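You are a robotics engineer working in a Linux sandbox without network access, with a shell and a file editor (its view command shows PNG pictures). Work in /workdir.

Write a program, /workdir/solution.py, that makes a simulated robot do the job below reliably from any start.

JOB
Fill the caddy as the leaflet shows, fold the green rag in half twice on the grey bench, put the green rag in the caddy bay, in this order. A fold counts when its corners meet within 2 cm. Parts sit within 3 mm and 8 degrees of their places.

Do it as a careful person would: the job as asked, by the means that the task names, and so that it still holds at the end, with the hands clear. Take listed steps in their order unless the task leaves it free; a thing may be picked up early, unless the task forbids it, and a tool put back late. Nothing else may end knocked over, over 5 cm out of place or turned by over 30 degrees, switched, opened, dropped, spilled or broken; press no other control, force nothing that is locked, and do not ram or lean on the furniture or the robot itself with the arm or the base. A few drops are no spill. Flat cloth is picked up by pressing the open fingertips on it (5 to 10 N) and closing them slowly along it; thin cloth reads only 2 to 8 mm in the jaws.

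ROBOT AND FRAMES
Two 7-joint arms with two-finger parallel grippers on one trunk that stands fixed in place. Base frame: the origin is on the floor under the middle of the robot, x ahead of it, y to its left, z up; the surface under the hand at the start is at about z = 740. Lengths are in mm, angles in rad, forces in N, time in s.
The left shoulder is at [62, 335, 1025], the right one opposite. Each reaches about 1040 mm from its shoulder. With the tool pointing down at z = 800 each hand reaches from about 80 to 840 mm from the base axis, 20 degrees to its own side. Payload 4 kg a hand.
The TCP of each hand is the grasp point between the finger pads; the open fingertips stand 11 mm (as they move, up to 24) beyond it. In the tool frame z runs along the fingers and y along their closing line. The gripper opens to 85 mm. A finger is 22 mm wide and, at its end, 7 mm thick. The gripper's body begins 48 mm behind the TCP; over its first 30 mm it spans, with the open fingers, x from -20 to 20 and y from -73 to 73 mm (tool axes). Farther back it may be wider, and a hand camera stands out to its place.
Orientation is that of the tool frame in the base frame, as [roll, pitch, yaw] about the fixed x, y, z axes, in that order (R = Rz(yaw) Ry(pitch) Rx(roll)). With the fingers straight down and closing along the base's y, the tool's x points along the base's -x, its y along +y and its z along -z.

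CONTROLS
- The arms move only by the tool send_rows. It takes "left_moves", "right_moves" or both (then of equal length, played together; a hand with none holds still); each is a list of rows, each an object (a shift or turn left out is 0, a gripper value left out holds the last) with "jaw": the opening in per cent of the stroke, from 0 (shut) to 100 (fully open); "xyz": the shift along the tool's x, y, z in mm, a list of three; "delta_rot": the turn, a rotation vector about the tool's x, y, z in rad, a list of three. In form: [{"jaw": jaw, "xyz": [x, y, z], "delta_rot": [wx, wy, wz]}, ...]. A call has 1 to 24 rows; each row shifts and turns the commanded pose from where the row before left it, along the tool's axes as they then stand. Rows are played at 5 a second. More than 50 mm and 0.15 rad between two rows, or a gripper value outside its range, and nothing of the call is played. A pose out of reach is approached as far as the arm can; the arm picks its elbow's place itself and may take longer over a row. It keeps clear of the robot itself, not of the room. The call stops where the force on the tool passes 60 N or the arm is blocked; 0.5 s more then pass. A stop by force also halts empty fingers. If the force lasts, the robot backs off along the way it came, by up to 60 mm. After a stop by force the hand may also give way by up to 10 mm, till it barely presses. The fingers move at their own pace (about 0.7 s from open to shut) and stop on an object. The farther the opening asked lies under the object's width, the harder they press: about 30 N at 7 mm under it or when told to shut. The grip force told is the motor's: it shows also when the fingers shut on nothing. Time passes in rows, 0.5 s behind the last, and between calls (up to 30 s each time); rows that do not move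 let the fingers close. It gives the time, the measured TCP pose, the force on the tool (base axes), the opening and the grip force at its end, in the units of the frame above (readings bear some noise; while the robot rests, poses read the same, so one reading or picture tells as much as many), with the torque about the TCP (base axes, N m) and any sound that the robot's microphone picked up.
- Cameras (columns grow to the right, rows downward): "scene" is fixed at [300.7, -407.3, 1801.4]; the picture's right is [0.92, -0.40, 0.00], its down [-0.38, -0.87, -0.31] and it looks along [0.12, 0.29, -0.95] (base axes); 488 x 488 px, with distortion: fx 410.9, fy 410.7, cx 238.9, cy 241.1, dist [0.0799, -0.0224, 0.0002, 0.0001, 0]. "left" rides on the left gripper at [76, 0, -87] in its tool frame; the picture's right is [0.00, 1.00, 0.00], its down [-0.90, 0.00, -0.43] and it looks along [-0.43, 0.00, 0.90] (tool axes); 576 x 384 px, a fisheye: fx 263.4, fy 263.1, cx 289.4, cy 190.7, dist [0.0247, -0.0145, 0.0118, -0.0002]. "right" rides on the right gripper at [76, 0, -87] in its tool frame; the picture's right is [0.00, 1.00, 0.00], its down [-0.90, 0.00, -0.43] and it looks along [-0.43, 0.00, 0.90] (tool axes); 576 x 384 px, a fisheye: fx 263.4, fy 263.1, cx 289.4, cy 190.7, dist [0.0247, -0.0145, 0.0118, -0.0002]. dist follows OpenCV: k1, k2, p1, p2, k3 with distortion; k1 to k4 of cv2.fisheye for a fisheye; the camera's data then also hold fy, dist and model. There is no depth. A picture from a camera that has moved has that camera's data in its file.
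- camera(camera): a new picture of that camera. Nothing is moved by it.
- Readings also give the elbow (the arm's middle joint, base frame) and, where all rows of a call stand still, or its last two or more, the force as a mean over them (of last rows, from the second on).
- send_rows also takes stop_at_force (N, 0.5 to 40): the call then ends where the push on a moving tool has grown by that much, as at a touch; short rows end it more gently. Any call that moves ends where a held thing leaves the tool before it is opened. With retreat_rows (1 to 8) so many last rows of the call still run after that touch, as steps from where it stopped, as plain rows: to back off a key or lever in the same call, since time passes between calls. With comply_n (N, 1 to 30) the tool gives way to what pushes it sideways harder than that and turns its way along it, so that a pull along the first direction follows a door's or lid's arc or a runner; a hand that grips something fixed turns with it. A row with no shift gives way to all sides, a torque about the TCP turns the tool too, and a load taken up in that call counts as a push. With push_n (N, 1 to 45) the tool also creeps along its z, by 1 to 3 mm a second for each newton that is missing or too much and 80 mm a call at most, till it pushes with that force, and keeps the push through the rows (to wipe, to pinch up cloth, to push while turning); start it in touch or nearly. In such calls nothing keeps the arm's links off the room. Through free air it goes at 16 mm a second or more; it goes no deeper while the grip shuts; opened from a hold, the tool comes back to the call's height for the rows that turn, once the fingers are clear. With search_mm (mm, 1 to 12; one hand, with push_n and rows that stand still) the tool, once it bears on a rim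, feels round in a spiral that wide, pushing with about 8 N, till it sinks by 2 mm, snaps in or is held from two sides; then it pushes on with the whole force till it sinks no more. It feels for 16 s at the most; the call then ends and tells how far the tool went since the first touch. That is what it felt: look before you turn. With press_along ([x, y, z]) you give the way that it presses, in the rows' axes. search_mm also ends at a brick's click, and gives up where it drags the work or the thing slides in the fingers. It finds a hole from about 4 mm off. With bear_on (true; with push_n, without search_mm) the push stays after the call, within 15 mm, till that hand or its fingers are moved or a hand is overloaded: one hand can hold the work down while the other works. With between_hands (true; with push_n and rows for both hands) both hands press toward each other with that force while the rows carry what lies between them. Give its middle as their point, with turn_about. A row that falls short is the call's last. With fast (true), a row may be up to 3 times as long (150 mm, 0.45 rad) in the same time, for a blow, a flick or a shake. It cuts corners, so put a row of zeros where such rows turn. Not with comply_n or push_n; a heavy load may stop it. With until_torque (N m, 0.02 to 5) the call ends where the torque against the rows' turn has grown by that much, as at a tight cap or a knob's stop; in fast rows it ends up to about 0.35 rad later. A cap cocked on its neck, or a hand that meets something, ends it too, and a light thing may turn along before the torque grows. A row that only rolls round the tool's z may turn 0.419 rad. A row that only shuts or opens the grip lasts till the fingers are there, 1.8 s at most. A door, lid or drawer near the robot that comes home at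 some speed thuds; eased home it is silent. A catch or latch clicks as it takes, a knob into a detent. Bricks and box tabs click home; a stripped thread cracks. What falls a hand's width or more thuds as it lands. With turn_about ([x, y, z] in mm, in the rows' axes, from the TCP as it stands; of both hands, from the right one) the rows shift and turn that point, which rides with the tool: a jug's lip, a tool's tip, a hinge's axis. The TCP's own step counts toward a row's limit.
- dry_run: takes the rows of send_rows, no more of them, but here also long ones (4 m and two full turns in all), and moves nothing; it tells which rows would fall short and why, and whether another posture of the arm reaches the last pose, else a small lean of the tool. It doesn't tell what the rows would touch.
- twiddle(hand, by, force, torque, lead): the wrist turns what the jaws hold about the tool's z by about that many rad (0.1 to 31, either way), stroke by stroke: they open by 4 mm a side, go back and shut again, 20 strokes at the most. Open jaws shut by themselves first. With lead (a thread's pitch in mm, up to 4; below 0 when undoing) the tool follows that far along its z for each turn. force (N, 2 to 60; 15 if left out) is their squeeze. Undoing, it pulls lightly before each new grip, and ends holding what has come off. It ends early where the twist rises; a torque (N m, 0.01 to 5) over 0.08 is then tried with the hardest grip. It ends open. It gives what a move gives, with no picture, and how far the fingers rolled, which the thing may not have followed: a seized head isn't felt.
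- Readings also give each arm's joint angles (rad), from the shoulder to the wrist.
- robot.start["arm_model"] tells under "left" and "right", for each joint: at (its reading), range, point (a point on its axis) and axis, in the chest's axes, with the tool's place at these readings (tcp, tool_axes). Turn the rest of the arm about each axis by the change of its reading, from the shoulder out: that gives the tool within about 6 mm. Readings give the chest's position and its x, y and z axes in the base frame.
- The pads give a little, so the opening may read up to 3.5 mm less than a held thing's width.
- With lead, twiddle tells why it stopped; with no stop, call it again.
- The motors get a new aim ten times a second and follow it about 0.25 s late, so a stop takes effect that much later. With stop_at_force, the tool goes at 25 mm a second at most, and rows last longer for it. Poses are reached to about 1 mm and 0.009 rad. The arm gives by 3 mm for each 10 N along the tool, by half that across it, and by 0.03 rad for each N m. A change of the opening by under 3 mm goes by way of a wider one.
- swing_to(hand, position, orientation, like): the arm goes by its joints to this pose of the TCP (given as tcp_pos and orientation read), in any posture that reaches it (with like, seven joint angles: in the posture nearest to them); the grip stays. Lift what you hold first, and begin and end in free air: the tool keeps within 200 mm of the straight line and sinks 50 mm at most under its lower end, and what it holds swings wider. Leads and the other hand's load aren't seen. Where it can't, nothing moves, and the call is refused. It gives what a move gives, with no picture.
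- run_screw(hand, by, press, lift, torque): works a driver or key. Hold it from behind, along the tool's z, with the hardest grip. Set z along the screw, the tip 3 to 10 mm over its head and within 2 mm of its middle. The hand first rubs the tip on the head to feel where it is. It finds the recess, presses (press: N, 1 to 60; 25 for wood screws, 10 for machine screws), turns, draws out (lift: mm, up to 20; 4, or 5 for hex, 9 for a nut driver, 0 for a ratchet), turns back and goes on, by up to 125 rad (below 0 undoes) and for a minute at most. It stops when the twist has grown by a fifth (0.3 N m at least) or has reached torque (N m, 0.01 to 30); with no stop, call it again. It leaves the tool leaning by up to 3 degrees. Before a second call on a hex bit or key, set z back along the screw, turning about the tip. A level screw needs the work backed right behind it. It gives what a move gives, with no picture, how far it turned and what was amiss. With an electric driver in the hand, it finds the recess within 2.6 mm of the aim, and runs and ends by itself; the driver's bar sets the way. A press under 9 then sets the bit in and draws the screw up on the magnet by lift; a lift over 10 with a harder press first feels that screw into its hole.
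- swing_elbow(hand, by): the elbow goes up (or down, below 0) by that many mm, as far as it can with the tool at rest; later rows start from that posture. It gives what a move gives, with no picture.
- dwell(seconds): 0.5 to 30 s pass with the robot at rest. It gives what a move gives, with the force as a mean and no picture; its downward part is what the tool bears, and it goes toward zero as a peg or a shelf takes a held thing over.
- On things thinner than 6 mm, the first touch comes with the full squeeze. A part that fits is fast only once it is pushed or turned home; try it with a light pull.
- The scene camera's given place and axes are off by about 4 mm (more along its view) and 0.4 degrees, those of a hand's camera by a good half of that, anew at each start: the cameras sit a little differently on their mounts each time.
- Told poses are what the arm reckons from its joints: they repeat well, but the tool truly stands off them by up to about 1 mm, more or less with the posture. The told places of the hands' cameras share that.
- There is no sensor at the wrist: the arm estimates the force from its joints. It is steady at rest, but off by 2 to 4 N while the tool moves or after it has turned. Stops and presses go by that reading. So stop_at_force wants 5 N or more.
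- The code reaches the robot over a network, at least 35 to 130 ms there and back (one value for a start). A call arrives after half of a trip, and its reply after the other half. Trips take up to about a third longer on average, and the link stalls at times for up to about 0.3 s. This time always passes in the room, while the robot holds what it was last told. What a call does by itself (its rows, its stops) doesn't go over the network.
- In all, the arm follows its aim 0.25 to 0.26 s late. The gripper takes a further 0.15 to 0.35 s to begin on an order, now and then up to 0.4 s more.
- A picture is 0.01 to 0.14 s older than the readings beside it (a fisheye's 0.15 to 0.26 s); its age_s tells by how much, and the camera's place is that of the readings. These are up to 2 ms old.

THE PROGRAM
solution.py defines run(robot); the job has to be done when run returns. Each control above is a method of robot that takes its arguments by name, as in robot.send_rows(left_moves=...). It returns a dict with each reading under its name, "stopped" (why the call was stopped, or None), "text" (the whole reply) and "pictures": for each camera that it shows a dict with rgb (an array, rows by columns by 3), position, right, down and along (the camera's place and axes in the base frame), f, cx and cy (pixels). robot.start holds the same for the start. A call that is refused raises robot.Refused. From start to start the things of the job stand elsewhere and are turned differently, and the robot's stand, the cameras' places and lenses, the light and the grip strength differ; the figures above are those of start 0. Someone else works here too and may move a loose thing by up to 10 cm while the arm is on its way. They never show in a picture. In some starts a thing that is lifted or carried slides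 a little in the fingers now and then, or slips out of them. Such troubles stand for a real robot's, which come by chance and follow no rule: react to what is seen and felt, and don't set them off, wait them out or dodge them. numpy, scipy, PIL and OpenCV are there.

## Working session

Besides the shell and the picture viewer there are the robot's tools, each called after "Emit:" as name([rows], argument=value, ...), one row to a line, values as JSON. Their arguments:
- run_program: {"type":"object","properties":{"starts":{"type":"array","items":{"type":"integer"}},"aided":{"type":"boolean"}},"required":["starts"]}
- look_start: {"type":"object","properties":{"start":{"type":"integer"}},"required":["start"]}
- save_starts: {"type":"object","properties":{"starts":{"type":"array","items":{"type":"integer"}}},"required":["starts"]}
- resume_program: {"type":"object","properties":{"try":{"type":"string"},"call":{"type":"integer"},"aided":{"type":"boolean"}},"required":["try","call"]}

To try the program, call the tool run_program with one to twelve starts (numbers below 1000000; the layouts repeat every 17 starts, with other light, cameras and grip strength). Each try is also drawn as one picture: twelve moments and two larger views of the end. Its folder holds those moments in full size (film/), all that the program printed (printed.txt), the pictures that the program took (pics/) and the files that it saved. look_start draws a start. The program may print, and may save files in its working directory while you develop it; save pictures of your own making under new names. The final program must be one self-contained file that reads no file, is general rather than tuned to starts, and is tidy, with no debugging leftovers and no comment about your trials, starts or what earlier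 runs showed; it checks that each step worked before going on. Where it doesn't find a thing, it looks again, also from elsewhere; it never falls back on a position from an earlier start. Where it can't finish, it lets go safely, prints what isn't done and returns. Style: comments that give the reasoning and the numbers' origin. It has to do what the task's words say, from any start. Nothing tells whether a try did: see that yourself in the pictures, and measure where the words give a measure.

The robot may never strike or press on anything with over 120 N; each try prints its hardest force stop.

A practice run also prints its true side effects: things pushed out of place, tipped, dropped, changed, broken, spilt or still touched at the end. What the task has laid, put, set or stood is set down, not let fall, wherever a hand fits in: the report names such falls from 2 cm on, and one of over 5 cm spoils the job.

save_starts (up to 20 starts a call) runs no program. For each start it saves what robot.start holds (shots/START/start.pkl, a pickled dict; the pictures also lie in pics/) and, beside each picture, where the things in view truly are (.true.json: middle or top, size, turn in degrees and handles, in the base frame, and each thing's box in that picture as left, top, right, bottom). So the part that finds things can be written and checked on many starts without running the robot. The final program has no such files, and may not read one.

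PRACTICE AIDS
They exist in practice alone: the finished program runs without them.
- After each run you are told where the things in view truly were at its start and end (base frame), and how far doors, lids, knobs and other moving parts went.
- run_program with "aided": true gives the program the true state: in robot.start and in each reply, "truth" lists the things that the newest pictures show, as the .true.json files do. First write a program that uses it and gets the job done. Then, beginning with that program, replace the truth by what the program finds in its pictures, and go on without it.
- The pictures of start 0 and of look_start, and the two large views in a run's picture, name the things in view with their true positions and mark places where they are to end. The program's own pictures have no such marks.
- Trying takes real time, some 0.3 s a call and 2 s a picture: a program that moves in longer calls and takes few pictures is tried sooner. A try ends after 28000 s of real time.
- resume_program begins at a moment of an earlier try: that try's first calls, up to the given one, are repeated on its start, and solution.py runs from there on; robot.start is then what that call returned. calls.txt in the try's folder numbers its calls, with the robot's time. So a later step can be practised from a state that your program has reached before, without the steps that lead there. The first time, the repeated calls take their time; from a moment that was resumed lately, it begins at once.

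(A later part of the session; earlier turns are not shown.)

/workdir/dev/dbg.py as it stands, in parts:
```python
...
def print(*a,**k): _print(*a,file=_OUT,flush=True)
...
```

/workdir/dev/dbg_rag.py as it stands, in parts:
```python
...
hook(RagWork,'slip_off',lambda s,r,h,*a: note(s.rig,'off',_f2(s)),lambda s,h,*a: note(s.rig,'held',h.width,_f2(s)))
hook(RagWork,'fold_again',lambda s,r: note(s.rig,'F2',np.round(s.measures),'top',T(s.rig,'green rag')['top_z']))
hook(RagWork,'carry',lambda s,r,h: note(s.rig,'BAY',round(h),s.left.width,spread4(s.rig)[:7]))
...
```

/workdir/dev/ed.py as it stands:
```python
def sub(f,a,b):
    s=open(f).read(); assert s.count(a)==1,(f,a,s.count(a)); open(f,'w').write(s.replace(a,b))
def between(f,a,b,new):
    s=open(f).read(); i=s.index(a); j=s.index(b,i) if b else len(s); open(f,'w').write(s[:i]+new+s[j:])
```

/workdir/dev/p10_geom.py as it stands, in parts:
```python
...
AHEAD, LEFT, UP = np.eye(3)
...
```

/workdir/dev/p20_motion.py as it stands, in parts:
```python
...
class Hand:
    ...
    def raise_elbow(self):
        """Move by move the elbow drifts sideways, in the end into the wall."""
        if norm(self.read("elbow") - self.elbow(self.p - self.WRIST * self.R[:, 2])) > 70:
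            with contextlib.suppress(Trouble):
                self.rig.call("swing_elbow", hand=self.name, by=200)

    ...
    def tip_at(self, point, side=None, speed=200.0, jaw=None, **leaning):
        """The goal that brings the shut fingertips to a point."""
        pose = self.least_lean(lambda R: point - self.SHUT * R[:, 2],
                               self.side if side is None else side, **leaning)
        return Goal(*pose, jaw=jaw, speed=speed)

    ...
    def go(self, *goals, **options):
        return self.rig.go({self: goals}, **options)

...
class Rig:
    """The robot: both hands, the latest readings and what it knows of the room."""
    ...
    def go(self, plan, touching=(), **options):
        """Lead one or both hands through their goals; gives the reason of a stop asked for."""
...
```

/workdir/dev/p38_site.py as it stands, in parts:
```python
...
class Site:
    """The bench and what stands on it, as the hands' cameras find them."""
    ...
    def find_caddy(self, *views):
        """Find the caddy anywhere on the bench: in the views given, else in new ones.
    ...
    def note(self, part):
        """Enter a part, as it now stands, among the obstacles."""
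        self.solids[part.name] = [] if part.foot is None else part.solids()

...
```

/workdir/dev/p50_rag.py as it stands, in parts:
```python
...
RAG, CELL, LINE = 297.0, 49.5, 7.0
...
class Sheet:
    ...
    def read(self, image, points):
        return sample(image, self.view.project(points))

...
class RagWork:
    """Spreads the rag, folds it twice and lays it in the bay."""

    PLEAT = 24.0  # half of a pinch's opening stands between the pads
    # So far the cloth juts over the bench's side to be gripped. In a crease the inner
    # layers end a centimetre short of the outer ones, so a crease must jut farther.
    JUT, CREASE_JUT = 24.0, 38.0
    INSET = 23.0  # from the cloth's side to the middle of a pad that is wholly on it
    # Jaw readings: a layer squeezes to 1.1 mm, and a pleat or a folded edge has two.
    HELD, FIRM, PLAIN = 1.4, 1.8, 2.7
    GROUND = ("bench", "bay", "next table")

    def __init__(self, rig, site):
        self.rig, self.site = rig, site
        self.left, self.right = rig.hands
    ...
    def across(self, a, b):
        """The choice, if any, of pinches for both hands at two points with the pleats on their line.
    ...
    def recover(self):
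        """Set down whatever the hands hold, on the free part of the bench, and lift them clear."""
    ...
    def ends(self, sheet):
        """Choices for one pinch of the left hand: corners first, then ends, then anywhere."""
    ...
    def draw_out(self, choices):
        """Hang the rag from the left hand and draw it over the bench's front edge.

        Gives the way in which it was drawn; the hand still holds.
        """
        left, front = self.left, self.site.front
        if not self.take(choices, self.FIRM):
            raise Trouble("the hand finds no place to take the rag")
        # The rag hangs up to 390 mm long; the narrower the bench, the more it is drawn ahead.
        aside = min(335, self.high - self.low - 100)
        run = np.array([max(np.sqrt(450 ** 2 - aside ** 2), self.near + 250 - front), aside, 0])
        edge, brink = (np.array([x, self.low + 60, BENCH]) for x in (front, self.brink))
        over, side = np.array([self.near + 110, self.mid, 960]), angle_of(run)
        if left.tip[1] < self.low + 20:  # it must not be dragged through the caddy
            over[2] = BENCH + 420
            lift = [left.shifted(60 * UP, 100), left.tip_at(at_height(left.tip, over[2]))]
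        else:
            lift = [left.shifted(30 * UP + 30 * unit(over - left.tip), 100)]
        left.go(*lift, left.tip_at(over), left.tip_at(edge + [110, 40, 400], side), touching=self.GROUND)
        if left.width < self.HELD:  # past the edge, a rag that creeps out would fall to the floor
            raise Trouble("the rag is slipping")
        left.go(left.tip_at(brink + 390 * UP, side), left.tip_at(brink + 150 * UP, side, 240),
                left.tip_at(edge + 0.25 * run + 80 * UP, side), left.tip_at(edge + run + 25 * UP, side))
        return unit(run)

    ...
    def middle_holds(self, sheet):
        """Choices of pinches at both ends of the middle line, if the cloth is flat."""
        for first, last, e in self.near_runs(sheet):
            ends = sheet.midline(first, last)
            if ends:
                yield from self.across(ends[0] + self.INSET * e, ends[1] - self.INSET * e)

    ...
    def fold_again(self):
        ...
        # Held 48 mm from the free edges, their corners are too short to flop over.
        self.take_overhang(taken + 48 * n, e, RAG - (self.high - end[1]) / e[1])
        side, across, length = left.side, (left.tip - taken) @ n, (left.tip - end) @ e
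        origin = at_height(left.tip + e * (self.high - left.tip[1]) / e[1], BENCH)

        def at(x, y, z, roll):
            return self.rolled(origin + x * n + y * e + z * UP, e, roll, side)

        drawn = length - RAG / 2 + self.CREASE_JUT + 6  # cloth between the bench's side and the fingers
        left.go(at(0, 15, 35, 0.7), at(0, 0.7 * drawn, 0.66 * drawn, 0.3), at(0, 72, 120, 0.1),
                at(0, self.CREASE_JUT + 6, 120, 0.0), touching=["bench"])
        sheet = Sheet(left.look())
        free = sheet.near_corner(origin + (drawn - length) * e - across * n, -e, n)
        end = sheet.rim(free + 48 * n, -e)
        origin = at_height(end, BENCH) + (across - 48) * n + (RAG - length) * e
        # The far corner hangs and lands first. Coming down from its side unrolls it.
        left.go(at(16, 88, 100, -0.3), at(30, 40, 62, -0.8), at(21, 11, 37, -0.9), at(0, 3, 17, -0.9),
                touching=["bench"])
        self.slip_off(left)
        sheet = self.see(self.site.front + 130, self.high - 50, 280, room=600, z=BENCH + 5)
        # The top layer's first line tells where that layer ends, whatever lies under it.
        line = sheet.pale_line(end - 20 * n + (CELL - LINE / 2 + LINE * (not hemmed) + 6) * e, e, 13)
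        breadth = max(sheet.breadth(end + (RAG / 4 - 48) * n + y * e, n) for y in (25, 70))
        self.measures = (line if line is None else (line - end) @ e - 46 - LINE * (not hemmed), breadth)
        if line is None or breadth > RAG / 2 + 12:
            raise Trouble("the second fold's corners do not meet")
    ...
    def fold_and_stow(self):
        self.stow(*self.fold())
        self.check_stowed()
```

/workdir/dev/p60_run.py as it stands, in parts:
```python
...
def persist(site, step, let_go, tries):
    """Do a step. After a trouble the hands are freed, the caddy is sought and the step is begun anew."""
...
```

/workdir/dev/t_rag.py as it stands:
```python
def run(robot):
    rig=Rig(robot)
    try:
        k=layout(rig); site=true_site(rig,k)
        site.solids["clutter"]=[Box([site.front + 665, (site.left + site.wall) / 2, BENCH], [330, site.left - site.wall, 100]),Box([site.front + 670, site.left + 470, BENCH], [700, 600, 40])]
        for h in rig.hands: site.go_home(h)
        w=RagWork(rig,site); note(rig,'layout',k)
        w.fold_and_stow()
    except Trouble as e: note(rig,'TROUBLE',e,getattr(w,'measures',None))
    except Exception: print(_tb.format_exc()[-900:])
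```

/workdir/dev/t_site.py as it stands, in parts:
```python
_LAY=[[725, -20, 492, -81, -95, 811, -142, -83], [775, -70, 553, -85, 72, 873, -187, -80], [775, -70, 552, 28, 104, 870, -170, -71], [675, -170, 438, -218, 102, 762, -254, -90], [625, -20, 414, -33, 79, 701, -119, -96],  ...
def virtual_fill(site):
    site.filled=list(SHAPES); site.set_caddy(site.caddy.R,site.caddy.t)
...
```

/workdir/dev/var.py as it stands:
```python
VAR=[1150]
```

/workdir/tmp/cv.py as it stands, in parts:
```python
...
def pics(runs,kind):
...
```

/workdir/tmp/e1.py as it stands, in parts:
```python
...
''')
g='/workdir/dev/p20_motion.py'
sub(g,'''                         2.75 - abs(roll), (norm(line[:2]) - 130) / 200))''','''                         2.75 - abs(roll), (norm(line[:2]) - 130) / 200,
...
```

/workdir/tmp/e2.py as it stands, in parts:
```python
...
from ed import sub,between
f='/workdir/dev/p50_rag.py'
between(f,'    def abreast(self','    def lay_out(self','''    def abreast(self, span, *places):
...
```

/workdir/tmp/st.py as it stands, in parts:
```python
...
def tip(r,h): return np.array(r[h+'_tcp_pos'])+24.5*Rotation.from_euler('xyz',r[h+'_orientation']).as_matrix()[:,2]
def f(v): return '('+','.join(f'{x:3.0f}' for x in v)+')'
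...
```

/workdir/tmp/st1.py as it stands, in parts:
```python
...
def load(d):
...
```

View /workdir/tmp/a.png

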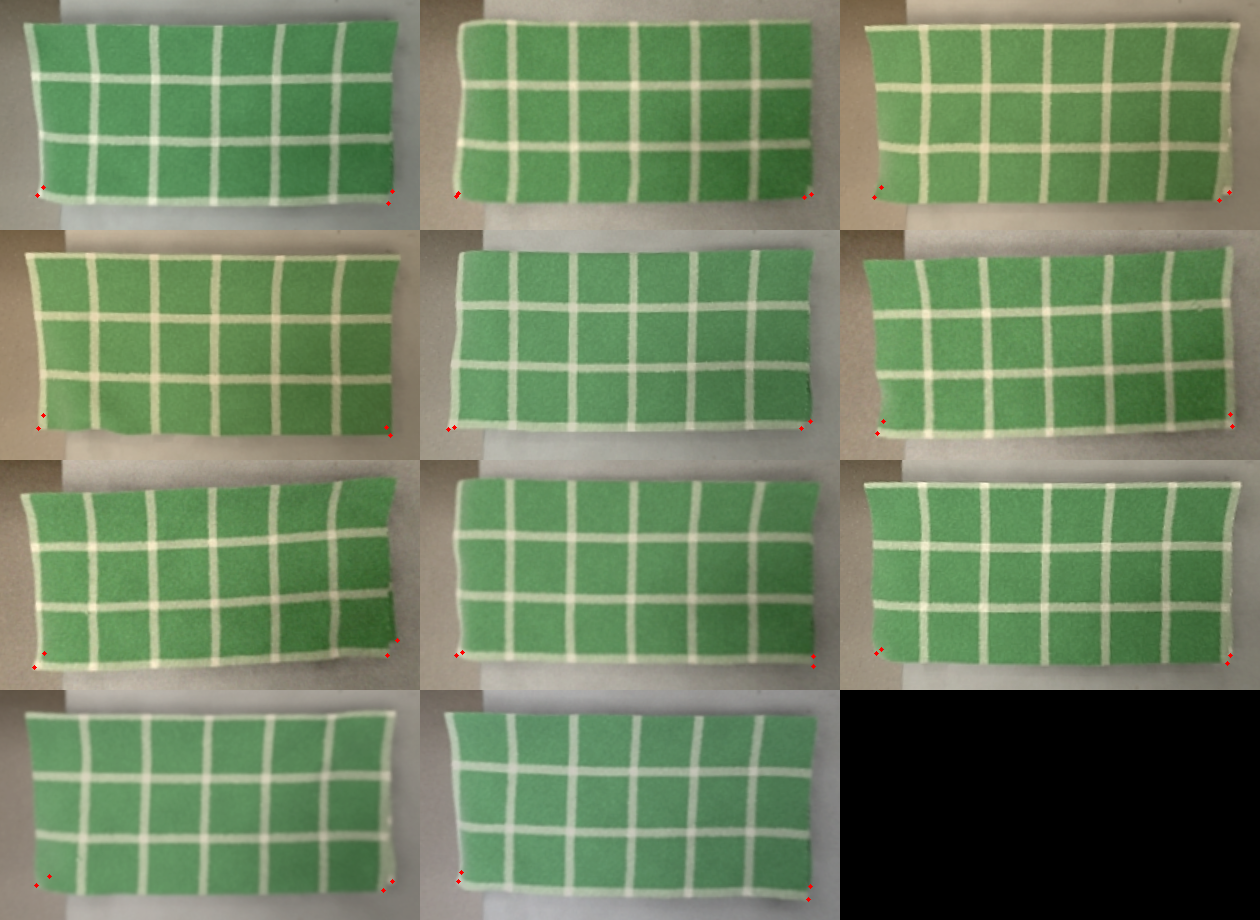

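```bash
cd /workdir; export OMP_NUM_THREADS=1; cat tmp/st1.py | head -20; cat > tmp/st3.py <<'E'
exec(open('/workdir/tmp/st1.py').read().split("if __name__")[0])
exec(open('/workdir/dev/t_site.py').readline())
for run in sys.argv[1:]:
  for d in sorted(glob.glob(f'/workdir/runs/{run}_start*'),key=lambda s:int(s.split('start')[1])):
    try: txt=open(d+'/out.txt').read(); L=load(d)
    except: continue
    high=_LAY[int(d.split('start')[1])%17][1]+620; o=np.array([0,high,740])
    for m in re.finditer(r'\[(\d+) v\d+ t=\d+\] (HALF|OVER|held|off|F2|BAY)(.*)',txt):
        n=int(m[1]); r=L[n]; c=r['c']
        if m[2]=='HALF':
            k=np.argsort(c[:,1]); fx=sorted(k[:2],key=lambda i:c[i,2]); mv=k[2:]; first=True; print(d[-7:],'half Bf %.0f mv %.0f'%(c[fx[0],1]-high,c[mv,1].mean()-high),end=' ')
        if m[2]=='OVER' and first: print('tip',f((tip(r,'left')-o)[1:]),m[3],end=' '); first=False
        elif m[2]=='OVER': print('tip',f((tip(r,'left')-o)[1:]),m[3])
        if m[2]=='held':
            h=next(L[k] for k in range(n,0,-1) if L[k]['control']=='camera'); print('hover Bf %.0f tip'%(h['c'][fx[0],1]-high),f((tip(h,'left')-o)[1:]),'held Bf %.0f'%(c[fx[0],1]-high),end=' ')
        if m[2]=='off': print('z',f(c[mv,2]-740),end=' ')
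        if m[2]=='F2': print('F2 Bf %.0f'%(c[fx[0],1]-high),f(c[mv,2]-740),end=' ')
E
python3 tmp/st3.py 059
```

```text
exec(open('/workdir/tmp/st.py').read().split('for run in')[0])
def load(d):
    L={}; last=None; st={}
    for l in open(d+'/log.jsonl'):
        try: r=json.loads(l)
        except: break
        for t in r.get('truth') or []:
            if t['name']=='green rag': last=np.array(t['own_corners'],float)
        st={**st,**r,'c':last}; L[r['n']]=st
    return L
if __name__=='__main__':
  for d in sorted(glob.glob(f'/workdir/runs/{sys.argv[1]}_start*'),key=lambda s:int(s.split('start')[1]))[:int(sys.argv[2])]:
    txt=open(d+'/out.txt').read(); L=load(d)
    for m in re.finditer(r'\[(\d+) v\d+ t=\d+\] FOLD1',txt):
        n=int(m[1]); r=L[n]; c=r['c']; o=np.argsort(c[:,0]); T=sorted(o[:2],key=lambda i:c[i,1]); B=sorted(o[2:],key=lambda i:c[i,1]); print(d[-7:])
        for k in range(n,n+7):
            r=L[k]; c=r['c']; l,rt=tip(r,'left'),tip(r,'right')
            print('  ',k,'R',f(rt-[0,0,740]),'L',f(l-rt),'right T,B',f(c[T[0]]-rt),f(c[B[0]]-rt),'left T,B',f(c[T[1]]-l),f(c[B[1]]-l),r['left_gripper_width'],r['right_gripper_width'])
start34 half Bf -269 mv 24 tip (  8,  4)  jut 27 2.7 hover Bf -93 tip ( 46,118) held Bf -86 z (  7,  5) F2 Bf -86 (  7,  5) tip (  7,  5)  jut 63 7.5
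start37 half Bf -265 mv 30 tip ( 10,  4)  jut 29 2.8 hover Bf -91 tip ( 49,119) held Bf -87 z (  6,  6) F2 Bf -87 (  6,  6) tip ( 10,  3)  jut 67 8.5
start43 half Bf -265 mv 30 tip (  8,  5)  jut 29 3.5 hover Bf -92 tip ( 48,117) held Bf -86 z ( 10,  1) F2 Bf -86 ( 10,  1) tip (  9,  5)  jut 55 7.7
start43 half Bf -263 mv 28 tip (  8,  4)  jut 28 3.2 hover Bf -91 tip ( 48,118) held Bf -86 z (  3,  5) F2 Bf -86 (  3,  5) tip (  8,  3)  jut 61 8.0
start44 half Bf -270 mv 28 tip (  6,  5)  jut 27 3.2 hover Bf -93 tip ( 48,117) held Bf -87 z ( 11,  1) F2 Bf -87 ( 11,  1) tip (  7,  5)  jut 63 8.0
start45 half Bf -266 mv 27 tip (  7,  4)  jut 28 2.7 hover Bf -88 tip ( 47,117) held Bf -86 z (  6,  3) F2 Bf -86 (  6,  3) tip (  7,  4)  jut 58 6.7
start45 half Bf -274 mv 24 tip (  8,  5)  jut 27 3.1 hover Bf -100 tip ( 47,118) held Bf -87 z (  5,  1) F2 Bf -87 (  5,  1) tip (  5,  8)  jut 61 5.2
start47 half Bf -270 mv 24 tip (  8,  5)  jut 26 3.3 hover Bf -90 tip ( 46,118) held Bf -87 z (  9,  8) F2 Bf -87 (  9,  8) tip (  7,  2)  jut 67 8.5
start48 half Bf -267 mv 26 tip (  8,  4)  jut 27 3.1 hover Bf -89 tip ( 49,119) held Bf -86 z ( 12,  7) F2 Bf -86 ( 12,  7) tip (  8,  4)  jut 59 7.6
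start49 half Bf -266 mv 26 tip (  5,  7)  jut 31 2.9 hover Bf -101 tip ( 48,116) held Bf -103 z ( 22, 19) F2 Bf -103 ( 22, 19) tip (  8,  4)  jut 50 8.1
start50 half Bf -265 mv 27 tip (  7,  7)  jut 32 3.0 hover Bf -103 tip ( 48,115) held Bf -105 z ( 33, 11) F2 Bf -105 ( 33, 11) tip (  8,  4)  jut 41 5.9
```

```bash
cd /workdir; export OMP_NUM_THREADS=1; cat > /tmp/tz.py <<'E'
exec(open('/workdir/tmp/cv.py').read().split("if __name__")[0])
for kind in ('HALF','off','STOWED'):
  print(kind,[(name[9:],int(t['top_z']-740),np.sort(c[:,2]-740).astype(int).tolist()) for name,view,c,t in pics(sys.argv[1].split(','),kind)]); print()
print(t)
E
python3 /tmp/tz.py 055,059; ls runs/059_start50/film runs/059_start50/pics | head -40; grep -n "held\|off\|F2\|OVER" runs/059_start50/out.txt runs/059_start49/out.txt
```

```text
HALF [('0/11', 11, [-15, -5, 1, 4]), ('1/11', 19, [-13, 1, 1, 2]), ('3/7', 16, [-5, -4, 1, 3]), ('10/9', 14, [-8, -4, 1, 3]), ('13/8', 14, [-3, 0, 1, 3]), ('14/8', 15, [-9, -2, 2, 15]), ('34/47', 16, [-12, -9, 1, 3]), ('37/45', 7, [-10, -7, 1, 2]), ('43/44', 15, [-10, -2, 1, 3]), ('43/55', 15, [-16, -3, 1, 2]), ('44/48', 12, [1, 2, 2, 8]), ('45/40', 17, [-12, -4, 1, 2]), ('45/55', 18, [-6, -3, 1, 3]), ('47/51', 15, [-10, -8, 1, 10]), ('48/51', 14, [-11, -6, 1, 2]), ('49/51', 15, [-16, -6, 1, 1]), ('50/44', 17, [-11, -9, 1, 14])]

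off [('0/13', 12, [1, 1, 4, 12]), ('1/13', 18, [1, 2, 2, 6]), ('3/9', 12, [1, 2, 5, 9]), ('10/11', 27, [1, 4, 6, 7]), ('13/10', 28, [1, 2, 4, 5]), ('14/10', 28, [1, 3, 4, 8]), ('34/49', 19, [1, 1, 5, 7]), ('37/47', 11, [1, 2, 6, 6]), ('43/46', 17, [1, 1, 3, 10]), ('43/57', 13, [1, 2, 3, 5]), ('44/50', 20, [1, 1, 2, 11]), ('45/42', 17, [1, 2, 3, 6]), ('45/57', 18, [1, 1, 4, 5]), ('47/53', 16, [1, 6, 8, 9]), ('48/53', 20, [1, 2, 7, 12]), ('49/53', 22, [1, 1, 19, 22]), ('50/46', 34, [1, 11, 11, 33])]

STOWED [('34/51', 31, [7, 7, 8, 12]), ('37/49', 34, [7, 8, 9, 10]), ('43/48', 62, [7, 7, 9, 10]), ('43/59', 55, [7, 8, 10, 10]), ('44/52', 32, [7, 7, 8, 9]), ('45/44', 52, [7, 9, 9, 11]), ('45/59', 61, [7, 7, 9, 12]), ('47/55', 50, [7, 7, 8, 10]), ('48/55', 56, [7, 9, 10, 12]), ('49/55', 30, [7, 7, 13, 24]), ('50/48', 33, [7, 16, 16, 20])]

runs/059_start50/film:
00_0s.png
01_34s.png
02_74s.png
03_99s.png
04_137s.png
05_191s.png
06_242s.png
07_338s.png
08_429s.png
09_546s.png
10_757s.png
11_806s.png

runs/059_start50/pics:
000_left.json
000_left.png
000_right.json
000_right.png
000_scene.json
000_scene.png
009_left.json
009_left.png
011_right.json
011_right.png
015_right.json
015_right.png
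018_right.json
018_right.png
022_right.json
022_right.png
025_right.json
025_right.png
029_right.json
029_right.png
034_right.json
034_right.png
042_left.json
042_left.png
047_left.json
runs/059_start50/out.txt:6:[68 v17 t=129]  held True err [1,0,0] 0/0 cad [0.5,0.9] 0.3
runs/059_start50/out.txt:11:[90 v20 t=162]  held True err [0,0,0] 0/0 cad [0.4,0.8] 0.4
runs/059_start50/out.txt:16:[110 v23 t=196]  held True err [0,1,0] 0/0 cad [0.5,0.9] 0.4
runs/059_start50/out.txt:21:[132 v26 t=229]  held True err [-1,0,0] 0/0 cad [0.5,0.9] 0.3
runs/059_start50/out.txt:26:[154 v29 t=271]  held True err [0,0,1] 0/0 cad [0.6,0.8] 0.3
runs/059_start50/out.txt:31:[176 v32 t=308]  held True err [0,0,0] 0/0 cad [0.8,0.7] 0.4
runs/059_start50/out.txt:60:[336 v44 t=734] OVER jut 32 3.0
runs/059_start50/out.txt:61:[340 v45 t=743] held 3.0 fixed-moved [-10, 0, -16] max 25 x [12, -8, -2, -1] y [-10, 4, -4, 11] z [14, 12, 1, 30]
runs/059_start50/out.txt:62:[342 v45 t=747] off fixed-moved [-12, 0, -16] max 27 x [12, -9, -3, 0] y [-12, 4, -5, 12] z [11, 11, 1, 33]
runs/059_start50/out.txt:63:[345 v46 t=752] F2 [  7. 147.] top 774.0
runs/059_start50/out.txt:64:[348 v46 t=764] OVER jut 41 5.9
runs/059_start49/out.txt:6:[70 v17 t=130]  held True err [-1,0,0] 0/0 cad [-1.3,-0.3] 0.1
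runs/059_start49/out.txt:11:[93 v20 t=164]  held True err [-1,0,0] 0/0 cad [-1.3,0.3] -0.0
runs/059_start49/out.txt:16:[115 v23 t=195]  held True err [-1,-1,-1] 0/0 cad [-1.2,0.0] -0.0
runs/059_start49/out.txt:21:[135 v26 t=227]  held True err [-2,0,-1] 0/0 cad [-1.4,-0.2] 0.0
runs/059_start49/out.txt:26:[160 v29 t=267]  held True err [-1,-1,0] 0/0 cad [-1.3,-0.2] 0.0
runs/059_start49/out.txt:31:  !179 STOP stopped in row 16 (right hand): the held thing left the tool; the commanded pose is now the measured one
runs/059_start49/out.txt:33:trying again: stopped in row 16 (right hand): the held thing left the tool; the commanded pose is now the measured one
runs/059_start49/out.txt:38:[206 v37 t=334]  held True err [-1,-1,-1] 0/0 cad [-1.3,-0.1] 0.0
runs/059_start49/out.txt:72:[392 v51 t=820] OVER jut 31 2.9
runs/059_start49/out.txt:73:[396 v52 t=829] held 2.3 fixed-moved [-12, -6, -22] max 16 x [-2, -9, 6, 6] y [-6, 0, 0, 6] z [1, 1, 19, 28]
runs/059_start49/out.txt:74:[398 v52 t=832] off fixed-moved [-12, -4, -20] max 16 x [-2, -9, 6, 6] y [-6, 1, -1, 5] z [1, 1, 19, 22]
runs/059_start49/out.txt:75:[401 v53 t=836] F2 [  5. 152.] top 762.0
runs/059_start49/out.txt:76:[404 v53 t=848] OVER jut 50 8.1Traceback (most recent call last):
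  File "/tmp/tz.py", line 4, in <module>
    print(t)
          ^
NameError: name 't' is not defined
```

```bash
cd /workdir/dev; export OMP_NUM_THREADS=1; python3 - <<'E'
from ed import sub
f='p50_rag.py'
sub(f,"""                yield from self.across(ends[0] + self.INSET * e, ends[1] - self.INSET * e)""",
"""                # The half that comes to lie on top trails 6 mm farther: it gets 3 mm less cloth.
                short = 3 * np.cross(e, UP)
                yield from self.across(ends[0] + self.INSET * e + short, ends[1] - self.INSET * e + short)""")
sub(f,"JUT, CREASE_JUT = 24.0, 38.0","JUT, CREASE_JUT = 24.0, 33.0")
sub(f,"drawn = length - RAG / 2 + self.CREASE_JUT + 6 ","drawn = length - RAG / 2 + self.CREASE_JUT ")
sub(f,"at(0, self.CREASE_JUT + 6, 120, 0.0)","at(0, self.CREASE_JUT, 120, 0.0)")
sub(f,"at(0, 72, 120, 0.1)","at(0, self.CREASE_JUT + 28, 120, 0.1)")
sub(f,"""        left.go(at(16, 88, 100, -0.3), at(30, 40, 62, -0.8), at(21, 11, 37, -0.9), at(0, 3, 17, -0.9),
                touching=["bench"])""","""        left.go(at(16, 88, 100, -0.3), at(30, 40, 62, -0.8), at(21, 14, 40, -0.9), at(-5, 8, 32, -0.9),
                at(-5, 3, 17, -0.9), touching=["bench"])""")
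sub(f,"""        left.go(*lift, left.tip_at(over), left.tip_at(edge + [110, 40, 400], side), touching=self.GROUND)
""","""        left.go(*lift, left.tip_at(over), touching=self.GROUND)
        left.raise_elbow()  # else it flips over where the hand passes close to the shoulder
        left.go(left.tip_at(edge + [110, 40, 400], side))
""")
sub('p20_motion.py',"self.R[:, 2])) > 70:","self.R[:, 2])) > 55:")
E
grep -n "np.cross(e, UP)" p50_rag.py; sed -n '/def near_runs/,/def edge_holds/p' p50_rag.py; cat fake.py | head -60
```

```text
610:                short = 3 * np.cross(e, UP)
685:        n = np.cross(e, UP)  # from the free edges to the crease
    def near_runs(sheet):
        """The outline's straight stretches that face the robot, the longest first."""
        for first, last in sorted(sheet.runs(), key=lambda run: run[0] - run[1]):
            e = unit(sheet.along(last) - sheet.along(first))
            if e[1] < -0.6:
                yield first, last, e

    def edge_holds(self, sheet):
import sys,os,pickle,glob,numpy as np
sys.path.insert(0,'/workdir/dev'); import util
from scipy.spatial.transform import Rotation
class FakeRobot:
    """kinematics only; pictures come from a list of saved files"""
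    class Refused(Exception): pass
    def __init__(s,ns,k,pics):
        s.ns=ns; s.start=util.start(k); s.truth=[t for t in pickle.load(open('/workdir/tmp/lay.pkl','rb'))[k].values()]; s.start['truth']=s.truth
        s.r={k:v for k,v in s.start.items() if k not in('pictures','arm_model')}; s.pics=list(pics); s.rig=ns['Rig'](s); s.held=2.6
    def out(s,**k): return {**s.r,'stopped':None,'text':'','pictures':{},**k}
    def dwell(s,seconds): s.r['clock']+=seconds; return s.out()
    def swing_to(s,hand,position,orientation,like): s.r[hand+'_joint angles']=like; return s.out()
    def swing_elbow(s,hand,by): return s.out()
    def camera(s,camera):
        x=pickle.load(open(s.pics.pop(0) if len(s.pics)>1 else s.pics[0],'rb')); 
        if isinstance(x,tuple): s.r['truth']=x[1]+[t for t in s.truth if t['name'] not in [a['name'] for a in x[1]]]
        return s.out(pictures={camera:x[0] if isinstance(x,tuple) else x})
    def send_rows(s,stop_at_force=None,fast=False,**a):
        for h in s.rig.hands:
            rows=a.get(h.name+'_moves') or []; n=h.name; assert len(rows)<=24
            if stop_at_force: rows=rows[:2]
            p=np.array(s.r[n+'_tcp_pos']); R=Rotation.from_euler('xyz',s.r[n+'_orientation']).as_matrix(); q=np.array(s.r[n+'_joint angles'])
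            for row in rows:
                d=np.array(row.get('xyz',[0,0,0.])); w=np.array(row.get('delta_rot',[0,0,0.])); assert np.linalg.norm(d)<=50*(1+2*fast) and np.linalg.norm(w)<=.15*(1+2*fast),row
                p=p+R@d; R=R@Rotation.from_rotvec(w).as_matrix()
                if 'jaw' in row: assert 0<=row['jaw']<=100; s.r[n+'_gripper_width']=max(row['jaw']*.85,s.held)
            if rows:
                q2=h.posture(p,R); q=q if q2 is None else q2
                s.r.update({n+'_tcp_pos':p.tolist(),n+'_orientation':Rotation.from_matrix(R).as_euler('xyz').tolist(),n+'_joint angles':q.tolist(),n+'_elbow':h.arm.forward(q)[2][3].tolist()})
        s.r['clock']+=.2*max(len(a.get(k) or []) for k in('left_moves','right_moves'))+.5
        return s.out(stopped='as was asked' if stop_at_force else None)
def go(k,pics):
    os.makedirs('/workdir/tmp/fk',exist_ok=True); os.chdir('/workdir/tmp/fk'); ns={}
    exec(compile(open('/workdir/solution.py').read(),'/workdir/solution.py','exec'),ns)
    ns['run'](FakeRobot(ns,k,[glob.glob('/workdir/runs/'+p+'*')[0] for p in pics])); print(open('out.txt').read())
if __name__=='__main__': go(int(sys.argv[1]),sys.argv[2:])
```

```bash
cd /workdir/dev; export OMP_NUM_THREADS=1; cat > t_loop.py <<'E'

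PATIENCE=VAR[0]
def run(robot):
    rig=Rig(robot); site=Site(rig); w=RagWork(rig,site)
    try:
        persist(site,site.survey,site.retreat,3); persist(site,w.pull_clear,w.recover,3); virtual_fill(site); note(rig,'FILLED')
        while rig.readings['clock']<PATIENCE-60:
            try: w.fold_and_stow()
            except Trouble as e: note(rig,'TROUBLE',e,getattr(w,'measures',None))
            if rig.readings['clock']>PATIENCE-200: break
            try: w.recover(); site.find_caddy()
            except Trouble as e: note(rig,'TROUBLE2',e)
    except Exception: print(_tb.format_exc()[-900:])
E
sed 's/raise Trouble("the second fold.s corners do not meet")/note(self.rig,"F2 REJECT")/' p50_rag.py > p50_test.py; diff p50_rag.py p50_test.py; cat dbg_parts.py | head -30; ./var.sh "[720]" p30_sight.py p35_things.py p38_site.py p40_parts.py p50_test.py p60_run.py dbg_rag.py t_site.py t_rag.py; python3 fake.py 10 055_start10/v008 055_start10/v009 055_start10/v010 055_start10/v011 055_start10/v012 | tail -20; sed -i 's/np.round(s.measures),/s.measures,/' dbg_rag.py; ./var.sh "[720]" p30_sight.py p35_things.py p38_site.py p40_parts.py p50_test.py p60_run.py dbg_rag.py t_site.py t_loop.py
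```

```text
713c713
<             raise Trouble("the second fold's corners do not meet")
---
>             note(self.rig,"F2 REJECT")
TN=dict(zip(SHAPES,['grey dropper bottle','brown dropper bottle','orange dropper bottle','red stippling brush','white rinsing cup','yellow pigment jar']))
def _r(v,k=1): return str(np.round(v,k).tolist() if k else np.round(v).astype(int).tolist()).replace(', ',',')
def _err(rig,part):
    t=T(rig,TN[part.name]); return f"{_r(part.middle-t['centre'],0)} {np.degrees(part.tilt):.0f}/{t['tilt']}" if t and part.foot is not None else 'none'
def _cad(s):
    t=T(s.rig,'paint caddy'); return t and f"cad {_r((s.caddy.t-t['centre'])[:2])} {np.degrees(s.caddy.yaw)-t['yaw']:.1f}"
hook(Site,'survey',lambda s,r: note(s.rig,'site',s.front,s.left,s.wall,_cad(s),_r(s.rig.right.mount*[1,1,1,300,300,300])))
hook(Site,'spot_parts',lambda s,r,parts,*a: note(s.rig,'found',*[p.name[:3]+f' {p.seen:.2f} '+_err(s.rig,p) for p in parts]))
hook(PartWork,'plan',lambda s,r,part: note(s.rig,'plan',part.name,f'lean {r[0].lean:.2f} d{r[0].depth} side {wrap(r[1]):.1f}',r[2] and (_r(r[2][0],0),_r(r[2][1]))))
_SEEN=[]
hook(Part,'refine',lambda s,r,*a,**k: _SEEN.append(r[0]))
hook(PartWork,'check',lambda s,r,part: note(s.rig,f' check {_SEEN[-1]:.2f}',_err(s.rig,part)))
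def _held(s):
    p=s.grasp.part; t=T(s.rig,TN[p.name]); a=s.hand.R@s.held[1]
    return t and f"err {_r(s.foot+a*p.shape.height/2-t['centre'],0)} {np.degrees(np.arccos(min(a[2],1))):.0f}/{t['tilt']}"
def _foot(s): return _r(s.foot-s.site.caddy.hole(s.grasp.part.name))
hook(PartWork,'creep',lambda s,r,*a,**k: s.held and note(s.rig,' creep',r,_foot(s),_r(s.hand.force,0)))
hook(Site,'seated',lambda s,r,p,*v: r or note(s.rig,' NOT seated',p.name,_err(s.rig,p)))
hook(PartWork,'gauge',lambda s,r: note(s.rig,' GAUGE',_r(s._h[0]),'>',_r(s.held[0]),_r(np.degrees(s.held[1]-s._h[1])[:2]),_held(s)),lambda s: setattr(s,'_h',s.held))
hook(Site,'track_caddy',lambda s,r,v: 'PW' in _TRUTH and _TRUTH['PW'].held and note(s.rig,' held',r,_held(_TRUTH['PW']),_cad(s)))
hook(PartWork,'__init__',lambda s,r,*a: _TRUTH.__setitem__('PW',s))
[5 v0 t=13] layout 10
[14 v1 t=27] pinch 6.5 L w2.6 c1@82 R w2.6 c0@84
[14 v1 t=27] FOLD1 1.6 [146, 142, -78, -78]
[18 v1 t=39] laid span 247 open 0.88 2.6 2.6
[20 v1 t=41] F1 [224, 220]
[24 v2 t=50] HALF top-bottom [[-5, 6], [1, 4]] z [1, -8, -4, 3] [289. 145.]
[27 v2 t=58] OVER jut 28 2.6
[31 v3 t=66] held 2.6 fixed-moved [-3, -152, -134] max 156 x [1, 2, 1, -4] y [-79, 77, 75, -74] z [1, 133, 139, 3]
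[33 v3 t=69] off fixed-moved [-3, -152, -134] max 156 x [1, 2, 1, -4] y [-79, 77, 75, -74] z [1, 133, 139, 3]
[36 v4 t=72] F2 [ 19. 146.] top 767.0
[39 v4 t=81] OVER jut 51 2.6
[43 v5 t=89] BAY 102 2.6 max 16 
[46 v5 t=94] STOWED max 16 x [2, -1, 1, -2] y [-7, 9, -2, -1] z [1, 7, 6, 4] centre [-102.8  640.9   -5. ] None 0.24
[49 v6 t=98] TROUBLE the rag is not all in the bay (141.74154663085938, 120.7244644165039, np.float64(0.907333878621637))
```

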